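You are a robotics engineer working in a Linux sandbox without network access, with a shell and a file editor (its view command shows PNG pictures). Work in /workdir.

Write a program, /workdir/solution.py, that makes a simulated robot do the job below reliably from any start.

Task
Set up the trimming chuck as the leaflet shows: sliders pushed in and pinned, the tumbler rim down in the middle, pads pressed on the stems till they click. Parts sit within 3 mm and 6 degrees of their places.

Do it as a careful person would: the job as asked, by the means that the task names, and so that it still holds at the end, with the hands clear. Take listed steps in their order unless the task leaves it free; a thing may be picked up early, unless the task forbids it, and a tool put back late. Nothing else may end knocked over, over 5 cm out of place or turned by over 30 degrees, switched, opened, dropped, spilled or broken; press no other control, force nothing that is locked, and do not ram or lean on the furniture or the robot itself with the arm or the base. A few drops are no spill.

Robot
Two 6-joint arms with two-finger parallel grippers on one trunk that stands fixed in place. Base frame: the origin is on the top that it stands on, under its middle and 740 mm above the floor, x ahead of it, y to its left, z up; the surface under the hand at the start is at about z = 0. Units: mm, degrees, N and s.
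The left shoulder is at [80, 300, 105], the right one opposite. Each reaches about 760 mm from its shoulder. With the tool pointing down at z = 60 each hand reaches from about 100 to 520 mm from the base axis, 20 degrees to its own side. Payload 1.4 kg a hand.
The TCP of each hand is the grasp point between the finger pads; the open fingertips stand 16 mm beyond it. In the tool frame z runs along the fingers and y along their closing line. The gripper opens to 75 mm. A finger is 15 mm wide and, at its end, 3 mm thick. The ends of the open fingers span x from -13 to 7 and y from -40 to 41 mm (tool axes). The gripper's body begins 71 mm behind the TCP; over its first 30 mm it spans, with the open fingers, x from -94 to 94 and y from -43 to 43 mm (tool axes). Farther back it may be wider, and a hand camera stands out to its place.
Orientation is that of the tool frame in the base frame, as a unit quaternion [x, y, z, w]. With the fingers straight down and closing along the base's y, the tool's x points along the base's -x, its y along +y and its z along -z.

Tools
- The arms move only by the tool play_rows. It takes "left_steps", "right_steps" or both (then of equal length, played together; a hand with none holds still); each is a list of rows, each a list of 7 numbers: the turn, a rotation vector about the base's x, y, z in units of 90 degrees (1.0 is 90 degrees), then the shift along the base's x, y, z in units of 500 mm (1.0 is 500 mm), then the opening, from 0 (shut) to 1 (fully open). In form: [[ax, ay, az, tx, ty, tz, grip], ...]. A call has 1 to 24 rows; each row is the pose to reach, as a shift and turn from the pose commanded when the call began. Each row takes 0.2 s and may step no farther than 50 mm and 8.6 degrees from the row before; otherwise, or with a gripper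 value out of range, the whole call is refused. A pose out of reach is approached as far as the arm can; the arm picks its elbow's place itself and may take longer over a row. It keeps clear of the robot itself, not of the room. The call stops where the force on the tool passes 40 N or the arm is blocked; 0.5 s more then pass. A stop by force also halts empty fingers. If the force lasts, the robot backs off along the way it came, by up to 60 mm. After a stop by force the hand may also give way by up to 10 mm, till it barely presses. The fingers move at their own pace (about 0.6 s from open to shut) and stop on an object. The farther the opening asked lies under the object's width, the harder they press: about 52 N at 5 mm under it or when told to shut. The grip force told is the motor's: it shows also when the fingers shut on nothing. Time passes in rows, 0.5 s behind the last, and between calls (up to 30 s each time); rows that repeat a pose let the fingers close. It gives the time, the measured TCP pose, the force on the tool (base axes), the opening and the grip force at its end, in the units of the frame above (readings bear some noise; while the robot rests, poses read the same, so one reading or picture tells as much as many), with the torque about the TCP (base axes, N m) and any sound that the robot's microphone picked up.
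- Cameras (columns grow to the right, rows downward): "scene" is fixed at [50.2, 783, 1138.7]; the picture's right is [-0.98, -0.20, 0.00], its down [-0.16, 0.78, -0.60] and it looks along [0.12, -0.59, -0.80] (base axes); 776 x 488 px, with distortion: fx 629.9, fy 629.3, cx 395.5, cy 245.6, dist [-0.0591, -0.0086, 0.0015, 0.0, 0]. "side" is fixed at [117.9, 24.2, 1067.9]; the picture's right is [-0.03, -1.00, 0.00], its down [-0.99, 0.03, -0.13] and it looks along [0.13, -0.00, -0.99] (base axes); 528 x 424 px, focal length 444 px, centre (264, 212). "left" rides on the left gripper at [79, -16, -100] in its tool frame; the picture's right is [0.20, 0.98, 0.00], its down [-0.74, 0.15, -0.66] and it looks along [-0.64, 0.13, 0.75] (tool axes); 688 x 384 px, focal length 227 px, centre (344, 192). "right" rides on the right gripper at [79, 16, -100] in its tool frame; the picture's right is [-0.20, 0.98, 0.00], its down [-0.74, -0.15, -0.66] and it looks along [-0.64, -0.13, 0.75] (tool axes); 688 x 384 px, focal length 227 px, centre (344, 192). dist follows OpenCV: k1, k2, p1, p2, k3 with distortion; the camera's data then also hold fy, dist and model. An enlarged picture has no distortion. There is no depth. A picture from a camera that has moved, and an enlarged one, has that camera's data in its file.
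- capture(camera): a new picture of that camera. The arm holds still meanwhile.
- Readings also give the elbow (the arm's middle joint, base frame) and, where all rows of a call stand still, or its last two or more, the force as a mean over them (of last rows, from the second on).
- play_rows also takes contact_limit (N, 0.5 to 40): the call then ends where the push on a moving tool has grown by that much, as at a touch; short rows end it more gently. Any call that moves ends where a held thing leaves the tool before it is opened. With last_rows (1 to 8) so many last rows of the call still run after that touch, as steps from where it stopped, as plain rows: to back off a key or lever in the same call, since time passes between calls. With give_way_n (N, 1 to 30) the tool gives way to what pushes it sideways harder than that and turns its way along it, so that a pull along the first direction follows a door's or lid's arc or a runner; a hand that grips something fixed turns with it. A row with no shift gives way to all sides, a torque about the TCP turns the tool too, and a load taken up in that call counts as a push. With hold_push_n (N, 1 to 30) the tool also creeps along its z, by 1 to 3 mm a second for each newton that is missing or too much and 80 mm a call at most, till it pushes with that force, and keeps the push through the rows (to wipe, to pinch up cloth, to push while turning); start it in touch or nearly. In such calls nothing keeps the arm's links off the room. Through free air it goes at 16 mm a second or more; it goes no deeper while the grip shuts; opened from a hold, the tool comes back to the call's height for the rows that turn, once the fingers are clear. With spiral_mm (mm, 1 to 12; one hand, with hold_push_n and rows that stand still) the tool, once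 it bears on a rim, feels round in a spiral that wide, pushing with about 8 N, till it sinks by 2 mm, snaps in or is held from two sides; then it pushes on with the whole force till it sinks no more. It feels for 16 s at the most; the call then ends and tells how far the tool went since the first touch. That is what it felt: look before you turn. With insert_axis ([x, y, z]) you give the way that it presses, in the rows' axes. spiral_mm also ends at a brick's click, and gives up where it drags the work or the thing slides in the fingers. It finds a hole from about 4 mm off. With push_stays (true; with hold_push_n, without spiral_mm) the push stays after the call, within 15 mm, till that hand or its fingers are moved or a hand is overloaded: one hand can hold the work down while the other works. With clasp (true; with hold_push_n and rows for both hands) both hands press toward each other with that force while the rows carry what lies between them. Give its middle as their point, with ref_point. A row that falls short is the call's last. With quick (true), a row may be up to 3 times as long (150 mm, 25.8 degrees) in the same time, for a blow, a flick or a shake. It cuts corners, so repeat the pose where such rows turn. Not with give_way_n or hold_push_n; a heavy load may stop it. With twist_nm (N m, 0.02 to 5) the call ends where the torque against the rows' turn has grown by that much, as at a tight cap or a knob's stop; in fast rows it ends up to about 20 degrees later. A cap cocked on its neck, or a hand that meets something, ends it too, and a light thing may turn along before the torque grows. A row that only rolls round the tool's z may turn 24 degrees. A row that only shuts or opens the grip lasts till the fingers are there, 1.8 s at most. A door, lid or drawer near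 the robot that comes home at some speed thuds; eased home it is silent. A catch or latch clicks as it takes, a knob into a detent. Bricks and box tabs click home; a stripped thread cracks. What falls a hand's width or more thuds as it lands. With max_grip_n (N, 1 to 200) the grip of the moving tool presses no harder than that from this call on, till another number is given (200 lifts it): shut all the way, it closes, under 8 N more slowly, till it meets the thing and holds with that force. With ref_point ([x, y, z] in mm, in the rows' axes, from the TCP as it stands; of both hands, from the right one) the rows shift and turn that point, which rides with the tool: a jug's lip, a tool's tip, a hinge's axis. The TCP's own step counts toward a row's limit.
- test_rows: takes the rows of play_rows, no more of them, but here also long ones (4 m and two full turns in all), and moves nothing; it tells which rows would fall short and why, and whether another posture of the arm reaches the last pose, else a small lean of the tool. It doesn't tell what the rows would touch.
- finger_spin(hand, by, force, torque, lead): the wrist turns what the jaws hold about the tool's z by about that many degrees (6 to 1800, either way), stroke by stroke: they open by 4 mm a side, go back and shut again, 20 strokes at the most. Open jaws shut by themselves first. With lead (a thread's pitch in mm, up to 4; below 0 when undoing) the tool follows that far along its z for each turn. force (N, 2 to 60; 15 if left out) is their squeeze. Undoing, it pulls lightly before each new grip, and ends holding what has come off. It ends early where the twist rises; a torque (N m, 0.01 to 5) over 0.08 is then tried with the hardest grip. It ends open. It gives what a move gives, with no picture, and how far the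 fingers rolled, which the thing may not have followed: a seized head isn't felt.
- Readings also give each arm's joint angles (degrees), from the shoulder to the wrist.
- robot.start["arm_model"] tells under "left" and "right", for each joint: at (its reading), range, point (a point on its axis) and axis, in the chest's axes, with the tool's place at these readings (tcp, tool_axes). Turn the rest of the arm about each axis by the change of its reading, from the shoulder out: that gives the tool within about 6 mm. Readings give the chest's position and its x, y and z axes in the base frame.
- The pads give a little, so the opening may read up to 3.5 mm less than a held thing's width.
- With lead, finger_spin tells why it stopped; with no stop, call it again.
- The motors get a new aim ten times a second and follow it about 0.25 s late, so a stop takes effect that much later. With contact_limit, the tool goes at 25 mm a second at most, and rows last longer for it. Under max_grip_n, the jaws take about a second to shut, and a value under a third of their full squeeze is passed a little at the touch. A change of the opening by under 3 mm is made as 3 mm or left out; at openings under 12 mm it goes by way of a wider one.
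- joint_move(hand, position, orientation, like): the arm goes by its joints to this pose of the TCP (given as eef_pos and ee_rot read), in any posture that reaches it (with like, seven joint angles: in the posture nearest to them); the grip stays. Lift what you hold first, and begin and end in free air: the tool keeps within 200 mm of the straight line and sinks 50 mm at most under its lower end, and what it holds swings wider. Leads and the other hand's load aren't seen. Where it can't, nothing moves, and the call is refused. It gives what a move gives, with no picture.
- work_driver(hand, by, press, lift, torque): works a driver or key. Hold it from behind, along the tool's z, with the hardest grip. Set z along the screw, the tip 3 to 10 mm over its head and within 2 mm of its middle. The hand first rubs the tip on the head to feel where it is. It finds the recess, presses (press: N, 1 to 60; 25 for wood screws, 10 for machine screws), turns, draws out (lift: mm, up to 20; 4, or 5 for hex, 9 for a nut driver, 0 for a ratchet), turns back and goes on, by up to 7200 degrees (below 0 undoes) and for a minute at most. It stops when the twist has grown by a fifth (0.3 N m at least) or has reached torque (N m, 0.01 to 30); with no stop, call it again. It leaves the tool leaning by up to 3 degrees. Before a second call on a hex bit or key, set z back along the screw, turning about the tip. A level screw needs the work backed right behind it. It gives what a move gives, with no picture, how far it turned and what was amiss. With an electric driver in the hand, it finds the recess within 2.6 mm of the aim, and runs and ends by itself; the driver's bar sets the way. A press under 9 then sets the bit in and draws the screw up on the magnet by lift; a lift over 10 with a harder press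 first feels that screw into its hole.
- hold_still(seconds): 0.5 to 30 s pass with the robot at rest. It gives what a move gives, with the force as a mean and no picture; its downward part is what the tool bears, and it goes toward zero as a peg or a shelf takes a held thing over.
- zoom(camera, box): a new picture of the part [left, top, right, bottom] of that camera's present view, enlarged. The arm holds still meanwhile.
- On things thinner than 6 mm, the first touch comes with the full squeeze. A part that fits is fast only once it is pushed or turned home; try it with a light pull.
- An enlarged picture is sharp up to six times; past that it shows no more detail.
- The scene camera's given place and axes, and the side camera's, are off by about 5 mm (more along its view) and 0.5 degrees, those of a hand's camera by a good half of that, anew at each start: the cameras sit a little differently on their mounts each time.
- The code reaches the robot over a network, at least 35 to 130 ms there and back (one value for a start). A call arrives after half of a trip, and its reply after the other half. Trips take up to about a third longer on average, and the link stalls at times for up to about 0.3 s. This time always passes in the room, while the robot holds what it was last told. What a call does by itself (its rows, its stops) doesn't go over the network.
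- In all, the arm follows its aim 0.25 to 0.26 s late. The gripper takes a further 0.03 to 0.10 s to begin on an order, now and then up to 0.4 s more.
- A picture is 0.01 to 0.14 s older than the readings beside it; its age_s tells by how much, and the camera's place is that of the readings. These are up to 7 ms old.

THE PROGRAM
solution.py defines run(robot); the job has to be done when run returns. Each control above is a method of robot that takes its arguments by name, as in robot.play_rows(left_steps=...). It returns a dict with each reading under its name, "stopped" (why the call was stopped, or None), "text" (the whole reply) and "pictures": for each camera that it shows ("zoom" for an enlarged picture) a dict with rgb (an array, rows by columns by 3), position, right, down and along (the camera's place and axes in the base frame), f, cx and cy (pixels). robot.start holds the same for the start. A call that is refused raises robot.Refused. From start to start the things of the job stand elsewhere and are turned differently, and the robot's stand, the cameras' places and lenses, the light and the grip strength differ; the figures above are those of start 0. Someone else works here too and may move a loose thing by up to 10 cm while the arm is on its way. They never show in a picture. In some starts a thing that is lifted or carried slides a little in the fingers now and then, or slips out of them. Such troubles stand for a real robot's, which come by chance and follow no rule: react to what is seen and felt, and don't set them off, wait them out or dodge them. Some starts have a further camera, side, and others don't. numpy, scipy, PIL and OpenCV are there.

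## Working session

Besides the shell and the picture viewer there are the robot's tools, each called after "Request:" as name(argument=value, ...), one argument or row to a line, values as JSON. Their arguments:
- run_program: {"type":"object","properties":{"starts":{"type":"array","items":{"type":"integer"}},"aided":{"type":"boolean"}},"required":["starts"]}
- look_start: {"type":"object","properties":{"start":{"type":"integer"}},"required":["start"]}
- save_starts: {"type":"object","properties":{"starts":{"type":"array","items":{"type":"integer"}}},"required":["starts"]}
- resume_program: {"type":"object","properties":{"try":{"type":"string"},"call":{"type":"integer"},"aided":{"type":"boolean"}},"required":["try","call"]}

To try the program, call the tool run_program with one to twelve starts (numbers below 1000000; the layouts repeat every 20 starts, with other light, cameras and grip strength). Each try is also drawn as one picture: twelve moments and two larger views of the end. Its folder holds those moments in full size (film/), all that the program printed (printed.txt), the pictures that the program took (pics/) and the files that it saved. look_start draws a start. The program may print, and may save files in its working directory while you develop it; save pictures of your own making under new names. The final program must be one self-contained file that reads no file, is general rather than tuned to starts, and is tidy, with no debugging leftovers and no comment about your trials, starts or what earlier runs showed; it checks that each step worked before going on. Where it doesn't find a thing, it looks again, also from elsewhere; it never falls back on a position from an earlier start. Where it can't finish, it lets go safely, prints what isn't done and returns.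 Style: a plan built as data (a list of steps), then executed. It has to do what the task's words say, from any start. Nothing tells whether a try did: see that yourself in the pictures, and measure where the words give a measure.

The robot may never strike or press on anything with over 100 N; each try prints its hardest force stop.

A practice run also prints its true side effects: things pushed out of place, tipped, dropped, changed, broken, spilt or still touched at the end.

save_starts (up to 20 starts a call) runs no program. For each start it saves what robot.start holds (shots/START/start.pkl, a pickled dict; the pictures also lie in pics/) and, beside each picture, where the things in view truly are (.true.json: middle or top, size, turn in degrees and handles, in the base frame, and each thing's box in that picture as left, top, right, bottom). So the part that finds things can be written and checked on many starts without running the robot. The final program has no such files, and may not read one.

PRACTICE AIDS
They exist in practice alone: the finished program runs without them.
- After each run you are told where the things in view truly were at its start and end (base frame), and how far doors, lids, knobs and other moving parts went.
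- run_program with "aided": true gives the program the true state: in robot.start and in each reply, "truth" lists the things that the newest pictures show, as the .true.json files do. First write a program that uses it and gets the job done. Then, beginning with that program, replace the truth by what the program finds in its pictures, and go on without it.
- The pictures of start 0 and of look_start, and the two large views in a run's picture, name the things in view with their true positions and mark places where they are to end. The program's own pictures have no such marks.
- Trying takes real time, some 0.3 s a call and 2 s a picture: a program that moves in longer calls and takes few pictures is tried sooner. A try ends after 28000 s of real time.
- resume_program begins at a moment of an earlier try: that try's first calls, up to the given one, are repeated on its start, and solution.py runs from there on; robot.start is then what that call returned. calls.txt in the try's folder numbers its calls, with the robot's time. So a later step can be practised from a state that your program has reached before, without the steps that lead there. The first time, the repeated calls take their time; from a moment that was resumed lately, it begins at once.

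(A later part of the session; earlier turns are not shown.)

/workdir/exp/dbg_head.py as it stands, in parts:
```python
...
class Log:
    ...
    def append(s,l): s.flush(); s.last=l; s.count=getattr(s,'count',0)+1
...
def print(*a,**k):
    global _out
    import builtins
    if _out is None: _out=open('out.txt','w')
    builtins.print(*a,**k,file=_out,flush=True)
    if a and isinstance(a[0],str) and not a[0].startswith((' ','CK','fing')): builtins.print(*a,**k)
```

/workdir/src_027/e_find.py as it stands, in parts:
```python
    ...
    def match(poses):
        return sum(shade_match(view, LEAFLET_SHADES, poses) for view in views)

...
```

```bash
cd /workdir; cat src/k_main.py src/j_work.py
```

```text
# ---------------------------------------------------------------- the plan

class Step:
    """A piece of the job: what it is called, how to work at it, and how to tell that it is done."""

    def __init__(self, name, work, is_done, goes=12):
        self.name, self.work, self.is_done, self.goes = name, work, is_done, goes


LEAFLET_ORDER = [(SLIDER, "push slider {} in"), (PIN, "pin slider {}"), (STEM, "set stem {} in its slider"),
                 (TUMBLER, "set the tumbler rim down in the middle"), (PAD, "press pad {} on till it clicks")]


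def mounted(kind, count, cell):
    return len(kind.seats) - len(cell.free_seats(kind)) >= count


def make_plan():
    return [
        Step("find the chuck and the parts", Fitter.take_stock, lambda cell: not cell.wary, goes=3),
        *(Step(words.format(count), functools.partial(Fitter.mount, kind=kind), functools.partial(mounted, kind, count))
          for kind, words in LEAFLET_ORDER for count in range(1, len(kind.seats) + 1)),
        Step("check the chuck", Fitter.review, lambda cell: cell.reviewed, goes=4),
    ]


def hands_empty(cell):
    return not any(arm.load for arm in cell.arms)


def make_ending():
    """Steps that are all tried, however far the job has got."""
    return [
        Step("put down what is held", Fitter.empty_hands, hands_empty, goes=2),
        Step("let go", Fitter.release, hands_empty, goes=2),
        Step("take the hands clear", Fitter.withdraw, lambda cell: all(arm.is_parked() for arm in cell.arms), goes=4),
    ]


def execute(cell, plan):
    """Works at the first step that isn't done, till all are done or one has used up its goes."""
    while True:
        step = next((step for step in plan if not step.is_done(cell)), None)
        if step is None or step.goes == 0:
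            return
        step.goes -= 1
        try:
            if cell.upset:
                cell.recover()
                cell.upset = False
            step.work(cell)
        except Exception as trouble:
            if not isinstance(trouble,Setback): import traceback; print(' ',traceback.format_exc()[-700:])  #DBG
            print(f"Trouble with '{step.name}': {trouble}")
            cell.upset = True
        if not cell.upset and not cell.wary: checkpoint(cell,str(cell.robot.n))  #DBG


def run(robot):
    cell, plan, ending = Fitter(robot), make_plan(), make_ending()
    cell = restore(robot) or cell  #DBG
    execute(cell, plan)
    for step in ending:
        execute(cell, [step])
    undone = [step.name for step in plan + ending if not step.is_done(cell)]
    print("Not done: " + "; ".join(undone) if undone else "The chuck is set up.")


# ---------------------------------------------------------------- taking parts and setting them down

PINCH = np.array([0, 0, 9.0])
MISSES = np.array([(0, 0, 0), (0, 0, 0), (1.2, 0, 0), (-0.6, 1, 0), (-0.6, -1, 0)])


def pinched(kind, hold, seen):
    """A part's pose in the tool frame once the fingers have centred and squared it."""
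    meant = inverse(hold.tool)
    change = motion(kind, meant, seen)
    step = np.r_[turn_vector(change) * Y, (carry(change, PINCH) - PINCH) * [1, 0, 1]]
    return moved(meant, step, PINCH)


class Fitter(Cell):
    """The cell's handiwork."""

    def __init__(self, robot):
        super().__init__(robot)
        self.oriented = self.reviewed = self.upset = False

    def free_seats(self, kind):
        return [seat_goal(kind, seat) for seat in range(len(kind.seats)) if not self.seated(kind, seat)]

    def next_grasp(self, kind):
        """The best next move for a kind: a part to its seat or a stage nearer to it, or something else out of the way."""
        self.search(KINDS)
        for part in self.loose(kind):
            if part.merit < 0.7 and kind.tint or kind is PAD and part.facing < 0.3 and part.at[2, 2] < 0.5:
                self.revisit(part)
        if not self.loose(kind) and self.free_seats(kind):
            self.unseen = SEARCH_GRID
            self.search([kind])
        parts, goals = self.loose(kind), self.free_seats(kind)
        if not parts:
            raise Setback(f"a {kind.name} is nowhere to be seen")
        for part in parts:
            seat = seat_entered(kind, part.at)
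            if seat is not None:
                parts, goals = [part], [seat_goal(kind, seat)]
                break
        planners = [Planner(self, part) for part in parts]
        grasps = itertools.chain([assign(planners, goals)], (planner.by_stopovers(goals) for planner in planners),
                                 (self.aside(planner.part) for planner in planners if planner.is_cornered()),
                                 map(self.aside, self.in_the_way(parts, goals)))
        grasp = next(filter(None, grasps), None)
        if grasp is None:
            for part in parts:
                self.forget(part)
            for arm in self.arms:
                arm.caution = max(arm.caution - 6, -12)
            raise Setback(f"no hand can bring a {kind.name} to its place")
        return grasp

    def aside(self, part):
        """A grasp that takes a part to a free place, or None."""
        for roughly in (False, True):
            planner = Planner(self, part, roughly)
            goals = planner.level_places() if roughly else planner.stopovers(BOARD_SPOTS)
            grasp = planner.straight_to([goal for goal in goals if offset(part.kind, goal.at, part.at)[0] > 40])
            if grasp:
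                return grasp
        return None

    def in_the_way(self, parts, goals):
        """The loose parts that lie near these parts or goals, the nearest first."""
        def distance(other):
            places = [goal.landing[:3, 3] for goal in goals] + [part.middle() for part in parts if part is not other]
            return np.linalg.norm((places - other.middle())[:, :2], axis=1).min()

        return [other for other in sorted((part for kind in KINDS for part in self.loose(kind)), key=distance)
                if distance(other) < 100 and all(differ(other.kind, other.at, hole, 4, 8) for hole in other.kind.racked)]

    def take(self, grasp):
        """Closes a hand on a part. Gives False, with nothing touched, where a close look calls for a new plan."""
        arm, part, kind, hold, tool = grasp.arm, grasp.part, grasp.part.kind, grasp.hold, grasp.tool
        arm.grip = min(FULL_OPENING, hold.width + APPROACH_GAP)
        self.travel(arm, arm.calibration.joints(drawn_back(tool, STANDOFF)))
        for lowered in (False, True):
            planned = part.at
            there = self.study(arm, part) and part.seat is None and not differ(kind, planned, part.at, 8, 10)
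            tool = motion(kind, planned, part.at) @ tool
            way = [drawn_back(tool, 0.5), drawn_back(tool, 15)]
            if not there or tightness(arm, way, hold.width, APPROACH_GAP - 2, self.obstacles(part), 0.8) == math.inf:
                if lowered:
                    arm.back_off(-STANDOFF * arm.tool()[:3, 2])
                arm.mishaps += [grasp.tool] * (part not in self.parts)
                return False
            if not lowered:
                arm.glide(drawn_back(tool, 24), rest=0)
                arm.sag = 0.5 * (arm.meant - arm.q)
                arm.glide(tool, 4)
        if np.linalg.norm(carry(arm.tool(), PINCH) - carry(tool, PINCH)) > 1.8:
            arm.settle(tool, carry(tool, PINCH), 1.2)
        in_hand = pinched(kind, hold, inverse(arm.tool()) @ part.at)
        self.reviewed = False
        arm.set_grip(0, max_grip_n=kind.squeeze)
        print('   closed',arm.opening,arm.reply[arm.side+'_grip_force'],(in_hand@hold.tool)[:3,3])  #DBG
        if not (-13 if hold.askew else -5) < arm.opening - hold.width < 3:
            part.views = []
            arm.set_grip(hold.width + APPROACH_GAP)
            raise Setback(f"the fingers didn't close on the {kind.name}")
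        arm.load, part.holder, part.in_hand, part.clicked = part, arm, in_hand, False
        part.width, part.askew = hold.width, hold.askew
        return True

    def regard(self, arm, *points):
        """Looks at the held part, and at some points beside it, to learn just how it sits in the fingers."""
        part, kind = arm.load, arm.load.kind
        if not arm.still_holds():
            raise Setback(f"the {kind.name} has slipped out")
        wide, close = self.look(arm, np.vstack([part.corners(), *points]))
        tool, views = arm.tool(), [self.screened(close, part)]
        pivot, expected = carry(tool, PINCH), part.place()
        fit = refit(kind, expected, views, belief((0.3, 2, 0.3), (1, 0.25, 0.7), tool[:3, :3]), 2, pivot)
        if fit.support < 0.78:
            prior = belief((0.5, 8, 0.5), (3, 0.4, 3), tool[:3, :3])
            slid = [moved(expected, np.r_[tool[:3, 1] * math.radians(degrees), tool[:3, :3] @ (x, 0, z)], pivot)
                    for degrees in (0, -15, 15) for x, z in ((0, 0), (-5, 0), (5, 0), (0, 6), (0, 12))]
            other = max((refit(kind, at, views, prior, 3, pivot) for at in slid), key=lambda fit: fit.support * fit.count ** 0.3)
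            fit = other if other.support > fit.support + 0.12 else fit
        ch=inverse(tool)@motion(kind,expected,fit.at)@tool; print('   regard %.2f'%fit.support,fit.count,carry(ch,PINCH)-PINCH,np.degrees(turn_vector(ch)),'trim',LOG[-1]['views'][0].camera[:3,3]-LOG[-1]['guess'][:3,3])  #DBG
        LOG[-1]['fitted']=[(kind.name,fit.at)]  #DBG
        if fit.support > 0.45 and not part.askew:
            part.in_hand = inverse(tool) @ fit.at
        self.notice(wide)

    def tool_for(self, arm, at):
        """The tool's pose at which its load has this pose."""
        return motion(arm.load.kind, arm.load.place(), at) @ arm.tool()

    def bring(self, arm, goals):
        """Carries the load to a little above one of the goals, and gives that goal; None where it gets to none."""
        part = arm.load
        for _ in range(4):
            planner, hold = Planner(self, part), Hold(inverse(part.in_hand), part.width, 0, part.askew)
            tools, aims, choice = planner.ways_to_put(arm, hold, planner.free(goals))
            if choice.best[0] == math.inf:
                print('   cannot bring',len(goals),len(planner.free(goals)),choice.bound)  #DBG
                return None
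            tool, goal = tools[choice.best[1]], aims[choice.best[1]]
            self.travel(arm, arm.calibration.joints(shifted(tool, goal.way()[1])))
            self.regard(arm)
            distance, degrees = apart(tool, self.tool_for(arm, goal.at))
            if distance < 3 and degrees < 4 and planner.free([goal]):
                return goal
        return None

    def set_down(self, arm, goal):
        """Lowers the load from above a goal till it rests there."""
        arm.glide(self.tool_for(arm, shifted(goal.at, 10 * Z)), 5, 0)
        arm.sag = 0.5 * (arm.meant - arm.q)
        arm.glide(self.tool_for(arm, goal.at), 2)
        arm.press(self.tool_for(arm, goal.at), arm.load.in_hand[:3, 3], -1.5 * Z)
        arm.relax()

    def insert(self, arm, goal):
        """Lowers the load from above a goal into its mouth, and on to the landing."""
        part, kind = arm.load, arm.load.kind
        for miss in MISSES:
            landing = shifted(goal.landing, miss)
            above, mouth = shifted(landing, (goal.depth + 7) * Z), shifted(landing, (goal.depth + 2.5) * Z)
            if part.place()[2, 3] > above[2, 3] + 20:
                arm.glide(self.tool_for(arm, shifted(above, 8 * Z)), 7, 0)
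            arm.approach(self.tool_for(arm, above), above[:3, 3], 0.8)
            self.regard(arm, mouth[:3, 3] - 6 * Z)
            arm.settle(self.tool_for(arm, mouth), mouth[:3, 3], 0.7)
            tool = self.tool_for(arm, landing)
            arm.glide(tool, max(1.8, goal.depth / 10))
            print('     slid',arm.tool()[:3,3]-tool[:3,3])  #DBG
            if arm.press(tool, part.in_hand[:3, 3], -min(kind.pushes[0], 5) * Z) < goal.depth - 2.5:
                return
            arm.relax()
            arm.back_off(8 * Z, 3, 0)
        raise Setback(f"the {kind.name} didn't go in")

    def drive(self, arm, goal):
        """Pushes the load, which is on its way into a seat, home.

        One that won't go is taken out again, unless it snaps on: that would pull out what it sits on."""
        part, kind = arm.load, arm.load.kind
        way_out = kind.way_out(goal.seat)
        along, bearing = -unit(way_out), -2.5 * Z * bool(kind.slide)
        for push in kind.pushes:
            tool = shifted(arm.tool(), along * (along @ (goal.at - part.place())[:3, 3]))
            if kind.slide:
                arm.relax()
                arm.follow(arm.line(tool, 3), lead=arm.lead_for(bearing, part.middle()))
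            arm.press(tool, PINCH, push * along, bearing)
            if part.clicked and kind.clicks:
                self.snapped.add(goal.seat)
            elif kind.clicks and push < kind.pushes[-1]:
                continue
            arm.relax()
            self.regard(arm)
            print('   held at',(inverse(goal.at)@part.place())[:3,3])  #DBG
            short = along @ (goal.at - part.place())[:3, 3]
            if short < 1.4 or kind.clicks and (part.clicked or short < kind.depth - 3):
                return
        arm.back_off(way_out * (1 + 2 / np.linalg.norm(way_out)) - (part.place() - goal.at)[:3, 3], 3)
        raise Setback(f"the {kind.name} didn't go home")

    def let_go(self, arm, goal):
        """Opens the hand, draws it back, and looks where the part has come to rest."""
        part = arm.load
        part.at = part.place() if goal.depth else goal.settled
        arm.load, part.holder, part.views = None, None, []
        arm.set_grip(part.width + RELEASE_GAP)
        arm.back_off(-35 * arm.tool()[:3, 2])
        if self.hidden(part, arm.camera()) > self.hidden(part, shifted(part.at, 200 * Z)) + 0.3:
            self.revisit(part)
        else:
            self.study(arm, part)

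    def put(self, arm, *choices):
        """Puts the load at a goal out of the first choice that it can get to, else down anywhere."""
        part = arm.load
        seat = seat_entered(part.kind, part.place())
        if seat is not None:
            goal = seat_goal(part.kind, seat)
        else:
            if self.obstacles().hand_room(arm, arm.q, part.width, part.skin_in_hand()) < 8:
                arm.back_off(LIFT * Z, 6, 0)
            planner = Planner(self, part)
            choices += (planner.stopovers(PLATE_SPOTS + BOARD_SPOTS), planner.level_places())[part.askew:]
            goal = next(filter(None, (self.bring(arm, goals) for goals in choices)), None)
            if goal is None:
                raise Setback(f"there is no place for the {part.kind.name}")
            print(' put',part.kind.name,goal.seat,goal.at[:3,3],'tilt %.0f'%angle(goal.at[:3,2],Z))  #DBG
            (self.insert if goal.depth else self.set_down)(arm, goal)
        if goal.seat is not None:
            self.drive(arm, goal)
        self.let_go(arm, goal)

    def recover(self):
        """After a setback: finds out whether a hand has lost its part, gets empty hands clear, and looks again."""
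        for arm in self.arms:
            if arm.is_parked() or not self.oriented:
                continue
            arm.mishaps.append(arm.tool())
            if arm.load:
                arm.set_grip(0)
                if arm.still_holds():
                    continue
                print(f"The {arm.load.kind.name} has slipped out of the {arm.side} hand.")
                self.forget(arm.load)
                arm.load = None
            arm.set_grip(max(arm.grip, arm.opening + RELEASE_GAP))
            if self.obstacles().hand_room(arm, arm.q, arm.opening) < 12:
                arm.back_off(-35 * arm.tool()[:3, 2])
            self.notice(self.look(arm)[0])

    # ------------------------------------------------------------ the steps of the job

    def take_stock(self):
        """Finds the chuck and all parts."""
        if not self.oriented:
            self.get_bearings()
            self.oriented = True
        self.search(KINDS)
        self.wary = False

    def mount(self, kind):
        """Brings one more part of a kind to its seat, or the work a move nearer to that."""
        for arm in self.arms:
            if arm.load:
                again = arm.load.kind is kind and sum(apart(arm.tool(), old)[0] < 70 for old in arm.mishaps) < 3
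                return self.put(arm, self.free_seats(kind) if again else [])
        grasp = self.next_grasp(kind)
        print(' take',grasp.part.kind.name,grasp.part.middle(),grasp.arm.side,'to',grasp.goal.seat,'cost %.1f lean %.0f'%(grasp.cost,angle(grasp.hold.tool[:3,2],-Z)))  #DBG
        if self.take(grasp):
            self.put(grasp.arm, [grasp.goal], self.free_seats(kind) if grasp.part.kind is kind else [])

    def review(self):
        """Looks the whole chuck over from two sides, and once more at any part that doesn't show as it should."""
        views = []
        for _ in range(2):
            arm, q = self.vantage(np.array([0, 0, 70.0]), 95, avoid=[view.hand[1] for view in views])
            if arm is None:
                raise Setback("there is no view of the chuck")
            self.travel(arm, q)
            views.append(self.look(arm, np.vstack([part.corners() for part in self.parts if part.seat is not None]))[1])
        for part in [part for part in self.parts if part.seat is not None]:
            kind, home = part.kind, part.kind.seats[part.seat]
            fit = refit(kind, part.at, [self.screened(view, part) for view in views], belief(1, 1), 2)
            print('   review',kind.name,part.seat,'%.2f'%fit.support,fit.count,(inverse(home)@fit.at)[:3,3],'%.1f'%offset(kind,home,fit.at)[1])  #DBG
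            bears_pad = kind is STEM and self.seated(PAD, part.seat)
            if not bears_pad and (fit.support < 0.6 or differ(kind, fit.at, home, 2.2, 4.5)):
                self.revisit(part)
        self.reviewed = True

    def revisit(self, part):
        """Studies a part from where it shows best."""
        arm, q = self.vantage(part.middle(), 80, watch=part)
        if arm is None:
            raise Setback(f"there is no view of a {part.kind.name}")
        self.travel(arm, q)
        self.study(arm, part)

    def empty_hands(self):
        """Puts what a hand still holds in a free place."""
        for arm in self.arms:
            if arm.load:
                self.put(arm)

    def release(self):
        """Lowers what a hand still holds till it is about to touch something, and lets it go there."""
        for arm in self.arms:
            if arm.load:
                part, obstacles = arm.load, self.obstacles()
                down = arm.line(shifted(arm.tool(), -200 * Z), 3, whole=False)
                arm.follow(list(itertools.takewhile(lambda q: obstacles.hand_room(arm, q, part.width, part.skin_in_hand()) > 0, down)))
                self.let_go(arm, Goal(part.place(), LIFT))

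    def withdraw(self):
        """Takes the hands clear of the work."""
        for arm in self.arms:
            arm.grip = FULL_OPENING if arm.is_parked() else arm.grip
            self.park(arm)
```

```bash
cd /workdir && cat src/h_cell.py; cat exp/wrap.py exp/dbg_head.py
```

```text
# ---------------------------------------------------------------- the robot at its table

UNSEEN = Shape([box((-300, 170), (-480, 480), (0, 98))])
SEARCH_GRID = np.array(list(itertools.product(np.arange(-275, 180, 35.0), np.arange(-455, 440, 35.0), (24,))))
FIRST_VIEWS = [(320, 90, 45), (300, 200, 30), (270, 40, 55), (350, 150, 60), (230, 150, 30), (300, 0, 70)]


class Cell:
    """The arms, and what is known of the things on the table."""

    def __init__(self, robot):
        self.robot = robot
        self.arms = [Arm(robot, "left"), Arm(robot, "right")]
        self.parts = [Part(STEM, at, 0.5, []) for at in STEM.racked]
        self.leaflet = pose(None, (145, 0, 0))
        self.unseen, self.last_loss = SEARCH_GRID, None
        self.wary = True
        self.snapped = set()

    def of_kind(self, kind):
        return [part for part in self.parts if part.kind is kind]

    def loose(self, kind):
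        return [part for part in self.of_kind(kind) if part.seat is None and not part.holder]

    def seated(self, kind, seat):
        return next((part for part in self.of_kind(kind) if part.seat == seat), None)

    def obstacles(self, *without, blanket=False):
        feet = [arm.calibration.foot() * [1, 1, 0] for arm in self.arms if arm.calibration.sightings]
        placed = [(TABLE, HERE, 0), (FIXTURE, HERE, 0), (RING, HERE, 0), (LEAFLET, self.leaflet, 4)]
        base = next(arm.calibration.base for arm in self.arms if arm.calibration.sightings)
        placed += [(ARM_BASE, pose(base[:3, :3], foot), 0) for foot in feet]
        placed.append((CAMERA_POLE, pose(base[:3, :3], np.mean(feet, 0) - 60 * base[:3, 0]) if len(feet) == 2 else base, 0))
        placed += [(part.kind.shape, part.at, part.doubt()) for part in self.parts if not part.holder and part not in without]
        return Obstacles(placed + [(UNSEEN, HERE, 0)] * (self.wary or blanket))

    def travel(self, arm, goal, rest=1):
        """Takes an arm through free air to these readings; the other arm makes way first."""
        for other in self.arms:
            if other is not arm:
                self.park(other)
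        self.swing(arm, goal, rest)

    def park(self, arm):
        if not arm.is_parked():
            self.swing(arm, PARKED[arm.side], 0)

    def swing(self, arm, goal, rest):
        path = route(arm, goal, self.obstacles(), self.obstacles(blanket=True))
        if path is None:
            arm.mishaps.append(arm.tool(goal))
            raise Setback(f"no free way for the {arm.side} arm")
        arm.trim, arm.sag = HERE, np.zeros(6)
        arm.follow(path, rest)

    def screened(self, view, *without):
        """A view that knows what may stand in front of these parts."""
        parts = [(part.kind.shape, part.place(), 0.3) for part in self.parts if part not in without]
        return view.behind(view.hand, (LEAFLET, self.leaflet, 0), *parts)

    def placed(self, view, arm):
        view.camera, view.cast = arm.camera(), arm.cast
        view.hand = (hand_shape(round(arm.width())), arm.tool(), 1.0)
        return self.screened(view)

    def picture(self, arm, box=None):
        if box is None:
            return self.placed(View(self.robot.capture(camera=arm.side)["pictures"][arm.side]), arm)
        return self.placed(View(self.robot.zoom(camera=arm.side, box=box)["pictures"]["zoom"]), arm)

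    def close_up(self, arm, wide, points):
        """An enlarged picture of the part of a wide one that holds these points."""
        pixels = wide.project(points)
        size = np.array([wide.width, wide.height])
        half = size * np.clip((np.ptp(pixels, axis=0) / size).max() * 0.6, 1 / 12, 0.5)
        middle = np.clip((pixels.min(0) + pixels.max(0)) / 2, half, size - half)
        return self.picture(arm, np.r_[middle - half, middle + half].round().astype(int).tolist())

    def look(self, arm, closely=None):
        """A wide picture, and an enlarged one of some points if asked; the fixture in them tells where the hand is."""
        views = [self.picture(arm)]
        if closely is not None:
            views.append(self.close_up(arm, views[0], closely))
        guess = views[0].camera
        prior = np.linalg.inv(4 * arm.calibration.doubt(arm.q))
        for reaches in ([5, 3, 2], [12, 9, 6, 4, 3, 2]):
            fit = fit_edges(FIXTURE, HERE, views[:1], prior, reaches, guess[:3, 3])
            if fit.support > 0.68:
                break
        else:
            start = climb(functools.partial(shade_match, views[0], PLATE_SHADES), HERE, guess[:3, 3], 1.5, 5)
            other = fit_edges(FIXTURE, start, views[:1], prior / 4, [6, 4, 3, 2], guess[:3, 3], HERE)
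            fit = other if other.count > max(400, 1.2 * fit.count) else fit
        if fit.count > 80 and fit.support > 0.55:
            if closely is not None:
                fit = fit_edges(FIXTURE, fit.at, views, prior, [4, 2.5], guess[:3, 3], HERE)
            camera = inverse(fit.at) @ guess
            arm.calibration.learn(arm.q, camera, fit.information)
            arm.trim = camera @ inverse(arm.calibration.camera(arm.q)[0])
            views = [self.placed(view, arm) for view in views]
        LOG.append(dict(what='look',side=arm.side,q=arm.q,views=views,fit=fit,guess=guess,reply=arm.reply,tool=arm.tool(),width=arm.width(),n=self.robot.n,parts=[(p.kind.name,p.place(),p.merit,p.seat,bool(p.holder)) for p in self.parts]))  #DBG
        return views

    def hidden(self, part, camera):
        """The share of a part that other parts hide from a camera."""
        points = carry(part.at, part.kind.skin[::3])
        return np.any([other.kind.shape.hides(carry(inverse(other.at), points), carry(inverse(other.at), camera[:3, 3]), -0.5)
                       for other in self.parts if other is not part and not other.holder], 0).mean()

    def vantage(self, point, distance, arms=None, avoid=(), watch=None):
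        """An arm, and readings at which its camera sees the point from about this far below the tool.

        It keeps to other headings than the tool poses to avoid, and sees as much as it can of a part to watch."""
        options = []
        for arm, heading, lean in itertools.product(arms or self.arms, range(0, 360, 15), (-15, -5, 5, 15, 25, 35)):
            tool = hand_pose(point, heading, lean)
            for farther in (0, 25, 50):
                q = arm.joints(shifted(tool, -(distance + farther) * tool[:3, 2]))
                if q is not None and not any(apart(arm.tool(q), other)[1] < 40 for other in avoid):
                    cost = abs(q - arm.q).sum() + abs(q[5]) / 2 + abs(lean) / 12 + farther / 20 + 2 / slack(arm.side, q)
                    options.append((cost + 1.5 * arm.is_parked(), arm, q))
        obstacles, best = self.obstacles(), (math.inf, None, None)
        for cost, arm, q in sorted(options, key=lambda option: option[0])[:250]:
            if cost < best[0] and watch:
                camera = arm.tool(q) @ arm.calibration.mount
                face_on = abs(unit(camera[:3, 3] - point) @ watch.at[:3, 2])
                cost += 20 * self.hidden(watch, camera) + 20 * max(0, 0.5 - face_on) * (watch.kind is PAD)
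            if cost < best[0] and obstacles.hand_room(arm, q, arm.grip) >= 8:
                best = (cost, arm, q)
        return best[1:]

    def meet_fixture(self, arm):
        """Finds the fixture with an arm's camera, and learns how the arm and the camera truly stand."""
        s = 1 if arm.side == "left" else -1
        for x, y, heading in FIRST_VIEWS:
            arm.follow([joints_for(arm.side, hand_pose((x, s * y, 155), -s * heading, 8))])
            view = self.picture(arm)
            fit = find_fixture(view.behind(view.hand))
            if fit.support > 0.62 and fit.count > 600:
                break
        else:
            raise Setback("the chuck plate was not found")
        camera = inverse(fit.at) @ arm.camera()
        yaw = about(Z, -math.degrees(math.atan2(fit.at[1, 0], fit.at[0, 0])))
        arm.calibration.restart(pose(yaw, -yaw @ fit.at[:3, 3] * [1, 1, 0]))
        arm.calibration.learn(arm.q, camera, fit.information)
        wides, fingers = [], []
        for point in (None, (-40, 70 * s, 28), (30, 10 * s, 28), (-70, -10 * s, 28)):
            if point is not None:
                q = self.vantage(point, 115, [arm], [view.camera @ inverse(arm.calibration.mount) for view in wides])[1]
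                if q is None:
                    continue
                self.swing(arm, q, 1)
            wide, close = self.look(arm, carry(arm.tool(), box((7,), (-52, 52), (-25, 25))))
            wides.append(wide)
            fingers.append(close.behind())
            fingers[-1].camera = camera_mount(arm.side)
            fit = find_fingers(fingers)
            arm.calibration.mount = inverse(fit.at) @ camera_mount(arm.side)
            arm.calibration.solve()
        print('fingers %.2f'%fit.support,(inverse(fit.at)@camera_mount(arm.side))[:3,3]-camera_mount(arm.side)[:3,3])  #DBG
        if fit.support < 0.5:
            raise Setback(f"the {arm.side} camera doesn't show its fingers")
        arm.cast = plate_colour(wides)
        for view in wides:
            view.cast = arm.cast
        return wides

    def get_bearings(self):
        """Calibrates both arms on the fixture, and finds the leaflet."""
        for arm in self.arms:
            arm.rebase(4)
            arm.follow([PARKED[arm.side]], 0)
        wides = []
        for arm in self.arms:
            wides += self.meet_fixture(arm)
            if arm is self.arms[0]:
                self.park(arm)
        self.leaflet = find_leaflet([view.behind(view.hand) for view in wides]).at
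        for view in wides[1:4] + wides[5:]:
            self.notice(view)
            self.unseen = self.unseen[~self.covered(view, 330)]

    # ------------------------------------------------------------ keeping track of the parts

    def notice(self, view, *studied):
        """Brings the loose parts up to date with a wide picture."""
        for kind in KINDS:
            if kind.tint is None:
                continue
            verdicts = {part: self.verdict(part, view) for part in self.loose(kind) if part not in studied}
            doubted = [part for part, verdict in verdicts.items() if verdict != "fine"]
            for pixel in patches(kind, self.screened(view, *doubted)):
                known = next((part for part in doubted if covers(kind, part.at, view, pixel)), None)
                self.identify(kind, view, pixel, known, 3)
                doubted = [part for part in doubted if part is not known]
            for part in doubted:
                if verdicts[part] == "gone":
                    print('   gone',kind.name,part.middle())  #DBG
                    self.forget(part)
            surplus = len(self.of_kind(kind)) - len(kind.seats)
            if surplus > 0:
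                weakest = sorted(self.loose(kind), key=lambda part: part.merit + (part in studied))[:surplus]
                self.parts = [part for part in self.parts if part not in weakest or part.merit > 0.65]

    def verdict(self, part, view):
        """What a view says of a loose part: that it is fine, gone, or worth a new fit."""
        distance = distance_to(view, part.middle())
        if distance > 380 or not view.inside(view.project(part.middle()), 8):
            return "fine"
        agreement, share = colour_agreement(part.kind, part.at, self.screened(view, part))
        if share < 0.6:
            return "fine"
        news = all(angle(part.middle() - view.camera[:3, 3], part.middle() - old.camera[:3, 3]) > 20
                   or distance < 0.8 * distance_to(old, part.middle()) for old in part.views)
        unsure = part.merit < 0.75 or not is_upright(part.at)
        return "gone" if agreement < 0.2 else "unsure" if agreement < 0.5 or (unsure and news) else "fine"

    def identify(self, kind, view, pixel, known, tries):
        """Fits a part to a patch of its colour, along with its earlier views where it hasn't moved since."""
        views = [view]
        guesses = guesses_for(kind, self.screened(view, known), pixel, tries)
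        at, score = best_fit(kind, guesses + [known.at] if known else guesses, [self.screened(view, known)])
        if known and known.views:
            both = views + sorted(known.views, key=lambda old: distance_to(old, known.middle()) / old.f ** 0.5)[:2]
            joint_at, joint_score = best_fit(kind, [at, known.at, *guesses], [self.screened(v, known) for v in both])
            if joint_score > score - 0.17:
                at, score, views = joint_at, joint_score, both
        print('   id',kind.name,'known' if known else 'new',carry(at,kind.shape.middle).round(),'tilt %.0f merit %.2f views %d'%(angle(at[:3,2],Z),score,len(views)))  #DBG
        if known:
            if score > min(0.45, known.merit):
                self.refitted(known, at, score, views)
        elif score > 0.45 and all(offset(kind, at, part.place())[0] > kind.painted.radius for part in self.of_kind(kind)):
            self.parts.append(Part(kind, at, score, views))

    def refitted(self, part, at, score, views):
        """Takes a new fit of a part. A pad looks alike both ways up but for its hole, so all that was seen of that counts."""
        if part.kind is PAD:
            facing = part.facing * (at[:3, 2] @ part.at[:3, 2]) / 2 + hole_side(at, self.screened(views[0], part))
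            part.facing, at = abs(facing), at if facing >= 0 else at @ pose(about(X, 180), 20 * Z)
        part.at, part.merit, part.views = at, score, views

    def forget(self, part):
        """Gives a part up as lost; the search for it will begin where it last was."""
        self.unseen, self.last_loss = SEARCH_GRID, part.middle()
        self.parts.remove(part)

    def spot_stems(self, arm, wide):
        """Looks closely at whatever may be a stem in a wide picture; bare steel has no colour to go by."""
        for guesses in stem_guesses(self.screened(wide)):
            if self.missing([STEM]):
                close = self.close_up(arm, wide, carry(guesses[0], 1.3 * (STEM.shape.corners - 7 * Z)))
                at, score = best_fit(STEM, guesses, [close])
                print('   stem?',carry(at,STEM.shape.middle).round(),'tilt %.0f merit %.2f'%(angle(at[:3,2],Z),score))  #DBG
                if score > 0.7 and all(offset(STEM, at, part.place())[0] > 10 for part in self.of_kind(STEM)):
                    self.parts.append(Part(STEM, at, score, [close]))

    def missing(self, kinds):
        return [kind for kind in kinds if sum(part.merit >= 0.5 for part in self.of_kind(kind)) < len(kind.seats)]

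    def search(self, kinds):
        """Looks round till all parts of these kinds are known: first at the board, or where one was lost."""
        while self.missing(kinds) and len(self.unseen):
            beyond = (np.maximum(abs(self.unseen[:, :2]) - BOARD_HALF, 0) if self.last_loss is None
                      else (self.unseen - self.last_loss)[:, :2])
            weights = np.exp(-np.linalg.norm(beyond, axis=1) / 70)
            spacing = np.linalg.norm(self.unseen[:, None] - self.unseen, axis=2)
            best = (np.exp(-(spacing / 90) ** 2) @ weights).argmax()
            point = self.unseen[best]
            self.unseen = self.unseen[spacing[best] > 30]
            arm, q = self.vantage(point, 125)
            print('  search',point,arm and arm.side,len(self.unseen),[k.name for k in self.missing(kinds)])  #DBG
            if arm:
                self.travel(arm, q)
                wide = self.look(arm)[0]
                self.notice(wide)
                if self.missing([STEM]):
                    self.spot_stems(arm, wide)
                self.unseen = self.unseen[~self.covered(wide, 250 if self.missing([STEM]) else 330)]

    def covered(self, view, distance):
        """Which of the places yet to be searched a view shows from near enough."""
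        return self.screened(view).shows(self.unseen, 14) & (np.linalg.norm(self.unseen - view.camera[:3, 3], axis=1) < distance)

    def study(self, arm, part):
        """Looks closely at a part that lies before the hand; tells whether it is there, and forgets it if not."""
        kind = part.kind
        wide, close = self.look(arm, carry(pose(None, part.middle()), box(*[np.array([-1, 1]) * (0.6 * kind.shape.radius + 8)] * 3)))
        at, score = best_fit(kind, [part.at], [self.screened(close, part)])
        if kind.tint is None and score < 0.75:
            guesses = [guess for guesses in stem_guesses(self.screened(close, part)) for guess in guesses]
            at, score = best_fit(kind, [at, *guesses], [self.screened(close, part)])
        if kind.tint is None or score > 0.74 and is_upright(at):
            self.refitted(part, at, score - 0.15 * (kind.tint is None), [close])
        else:
            part.merit = min(part.merit, 0.4)
            for view in (close, wide):
                pixel = next((p for p in patches(kind, self.screened(view, part)) if covers(kind, part.at, view, p)), None)
                if pixel is not None and part.merit < 0.7:
                    self.identify(kind, view, pixel, part, 7)
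            if part.merit < min(0.7, score - 0.1):
                self.refitted(part, at, score, [close])
        seat = seat_entered(kind, part.at)
        home = seat is not None and not differ(kind, part.at, kind.seats[seat], 2.2, 4.5) and (seat in self.snapped or not kind.clicks)
        part.seat = seat if home else None
        print('   study',kind.name,part.middle(),'tilt %.0f merit %.2f'%(angle(part.at[:3,2],Z),part.merit),'first %.2f'%score,'' if seat is None else 'seat %d %s %s %.1f'%(seat,home,(inverse(kind.seats[seat])@part.at)[:3,3],offset(kind,part.at,kind.seats[seat])[1]))  #DBG
        LOG[-1]['fitted']=[(kind.name,part.at)]  #DBG
        if part.merit <= 0.5:
            self.forget(part)
        self.notice(wide, part)
        return part in self.parts
_run=run
def run(robot):
    try: _run(Spy(robot))
    finally: dump_log(); print('  cpu',time.process_time())
import pickle,time,sys,os
np.set_printoptions(precision=2,suppress=True,linewidth=200)
class Log:
    last=None
    def flush(s):
        if s.last is None: return
        l=dict(s.last); s.last=None
        l['views']=[dict(jpg=cv2.imencode('.jpg',v.rgb,[cv2.IMWRITE_JPEG_QUALITY,97,cv2.IMWRITE_JPEG_SAMPLING_FACTOR,cv2.IMWRITE_JPEG_SAMPLING_FACTOR_444])[1],f=v.f,cx=v.cx,cy=v.cy,camera=v.camera,cast=v.cast) for v in l['views']]
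        l['fit']=vars(l['fit']); l['reply']={k:v for k,v in l['reply'].items() if k!='pictures'}
        with open('log.pkl','ab') as f: pickle.dump(l,f)
    def append(s,l): s.flush(); s.last=l; s.count=getattr(s,'count',0)+1
    def __getitem__(s,i): return s.last
LOG=Log()
CALLS=[]
class Spy:
    def __init__(s,r): s.r=r; s.start=r.start; s.Refused=r.Refused; s.n=0
    def __getattr__(s,name):
        f=getattr(s.r,name)
        def g(**k):
            s.n+=1
            r=f(**k); CALLS.append((s.n,name,{a:b for a,b in k.items() if 'steps' not in a},{a:b for a,b in r.items() if a!='pictures'})); return r
        return g
def dump_log():
    LOG.flush(); pickle.dump(CALLS,open('calls.pkl','wb'))
class Pk(pickle.Pickler):
    def persistent_id(s,o):
        if isinstance(o,Spy): return 'robot'
        if isinstance(o,Kind): return 'K'+o.name
        if isinstance(o,Shape):
            for k in KINDS:
                if o is k.shape: return 'S'+k.name
        if isinstance(o,dict) and ('smooth' in o or 'shades' in o): return 'layers'
        if isinstance(o,dict) and 'time_s' in o: return 'reply'
    def reducer_override(s,o):
        if type(o).__module__=='<run_path>' and not isinstance(o,type): return (dict,(),) if False else NotImplemented
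        return NotImplemented
def checkpoint(cell,name):
    import types; m=types.ModuleType('<run_path>'); m.__dict__.update(globals()); sys.modules[Cell.__module__]=m
def restore(robot):
    f='/workdir/resume.txt'
    if robot.start['time_s']<1: return None
    import types; m=types.ModuleType('<run_path>'); m.__dict__.update(globals()); sys.modules[Cell.__module__]=m
    class Up(pickle.Unpickler):
        def persistent_load(s,p):
            if p=='robot': return robot
            if p=='layers': return {}
            if p=='reply': return robot.start
            k=[k for k in KINDS if k.name==p[1:]][0]; return k if p[0]=='K' else k.shape
    path,n=open(f).read().split(); robot.n=int(n)
    return Up(open('/workdir/'+path,'rb')).load()
_out=None
def print(*a,**k):
    global _out
    import builtins
    if _out is None: _out=open('out.txt','w')
    builtins.print(*a,**k,file=_out,flush=True)
    if a and isinstance(a[0],str) and not a[0].startswith((' ','CK','fing')): builtins.print(*a,**k)
```

```bash
cd /workdir && grep -H "Trouble\|slipped\|gone" runs/0{27,28,29,30}_*/out.txt | cut -c1-200; echo; python3 - <<'E'
import re,glob
import numpy as np
for f in sorted(glob.glob('runs/0[23][7890]_*/out.txt')):
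    if f[5:8] in('020',): continue
    last='';big=[]
    for l in open(f):
        if l.startswith(' take'): last=l.split()[1:3]; first=True
        m=re.match(r'\s+regard (\S+) (\d+) \[(.*?)\] \[(.*?)\]',l)
        if m:
            d=np.array(m[3].split(),float); r=np.array(m[4].split(),float)
            if np.linalg.norm(d)>(3.0 if first else 1.5) or np.linalg.norm(r)>(6 if first else 3) or float(m[1])<0.55: big.append((' '.join(last),first,m[1],d.round(1).tolist(),r.round(0).tolist()))
            first=False
    print(f[5:-8],big)
E
```

```text
runs/027_start56/out.txt:Trouble with 'push slider 3 in': the left arm was stopped: out of reach
runs/028_start66/out.txt:   gone pin [ 35.44 265.56  29.15]
runs/028_start66/out.txt:Trouble with 'press pad 3 on till it clicks': the left arm was stopped: out of reach
runs/028_start66/out.txt:Trouble with 'press pad 3 on till it clicks': the left arm was stopped: out of reach
runs/028_start67/out.txt:   gone pin [112.21 288.06  19.95]
runs/028_start67/out.txt:Trouble with 'set the tumbler rim down in the middle': the left arm was stopped: out of reach
runs/028_start67/out.txt:Trouble with 'set the tumbler rim down in the middle': no free way for the left arm
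runs/028_start77/out.txt:Trouble with 'push slider 2 in': the left arm was stopped: out of reach
runs/029_start41/out.txt:   gone pin [ 90.54 265.17  29.3 ]
runs/030_start58/out.txt:   gone pin [ 35.42 265.54  29.12]
runs/030_start60/out.txt:   gone pin [ 34.92 265.15  29.31]
runs/030_start62/out.txt:   gone pin [133.05 251.58  28.32]

027_start51 [('tumbler [', True, '0.90', [-0.6, 0.1, -3.2], [0.0, -0.0, -0.0]), ('pad [', True, '0.53', [0.3, 0.0, -0.0], [-0.0, 0.0, 0.0])]
027_start56 [('pad [', True, '0.46', [0.8, -0.1, 1.2], [0.0, 0.0, -0.0])]
027_start63 [('pad [', True, '0.50', [-0.7, 0.1, 0.2], [0.0, -0.0, 0.0])]
028_start66 []
028_start67 [('pad [', True, '0.51', [0.0, 0.3, 0.3], [-0.0, -1.0, 0.0])]
028_start68 []
028_start77 [('slider [-156.68', False, '0.83', [-1.4, -0.2, 1.7], [-1.0, -2.0, 1.0]), ('pad [', True, '0.51', [-0.6, 0.2, 0.5], [0.0, 0.0, -0.0])]
028_start79 []
029_start41 [('slider [', False, '0.74', [0.8, -0.1, -1.5], [-0.0, -1.0, 0.0]), ('stem [', True, '0.93', [4.6, -0.1, 11.4], [0.0, -2.0, -0.0])]
029_start44 [('pad [', True, '0.53', [-0.7, 0.2, 0.1], [0.0, -1.0, -0.0])]
029_start50 [('pad [', True, '0.54', [-0.2, 0.1, 0.4], [-0.0, 0.0, 0.0])]
029_start52 []
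029_start53 []
030_start54 [('tumbler [-193.22', True, '0.91', [-0.3, 0.1, -4.9], [0.0, -1.0, -0.0])]
030_start55 [('slider [134.61', True, '0.82', [0.0, 0.1, 4.0], [0.0, 3.0, 0.0])]
030_start58 [('pad [', False, '0.90', [1.1, -0.2, -1.4], [-0.0, 0.0, 0.0]), ('pad [', True, '0.50', [-0.7, 0.0, -0.1], [-0.0, -0.0, 0.0])]
030_start60 [('pad [', True, '0.52', [-0.0, 0.1, 0.1], [0.0, 1.0, -0.0]), ('pad [', False, '0.99', [1.0, 0.3, -1.3], [-0.0, 0.0, 0.0])]
030_start62 [('pad [', True, '0.52', [-0.2, -0.0, 0.2], [-0.0, 0.0, 0.0])]
```

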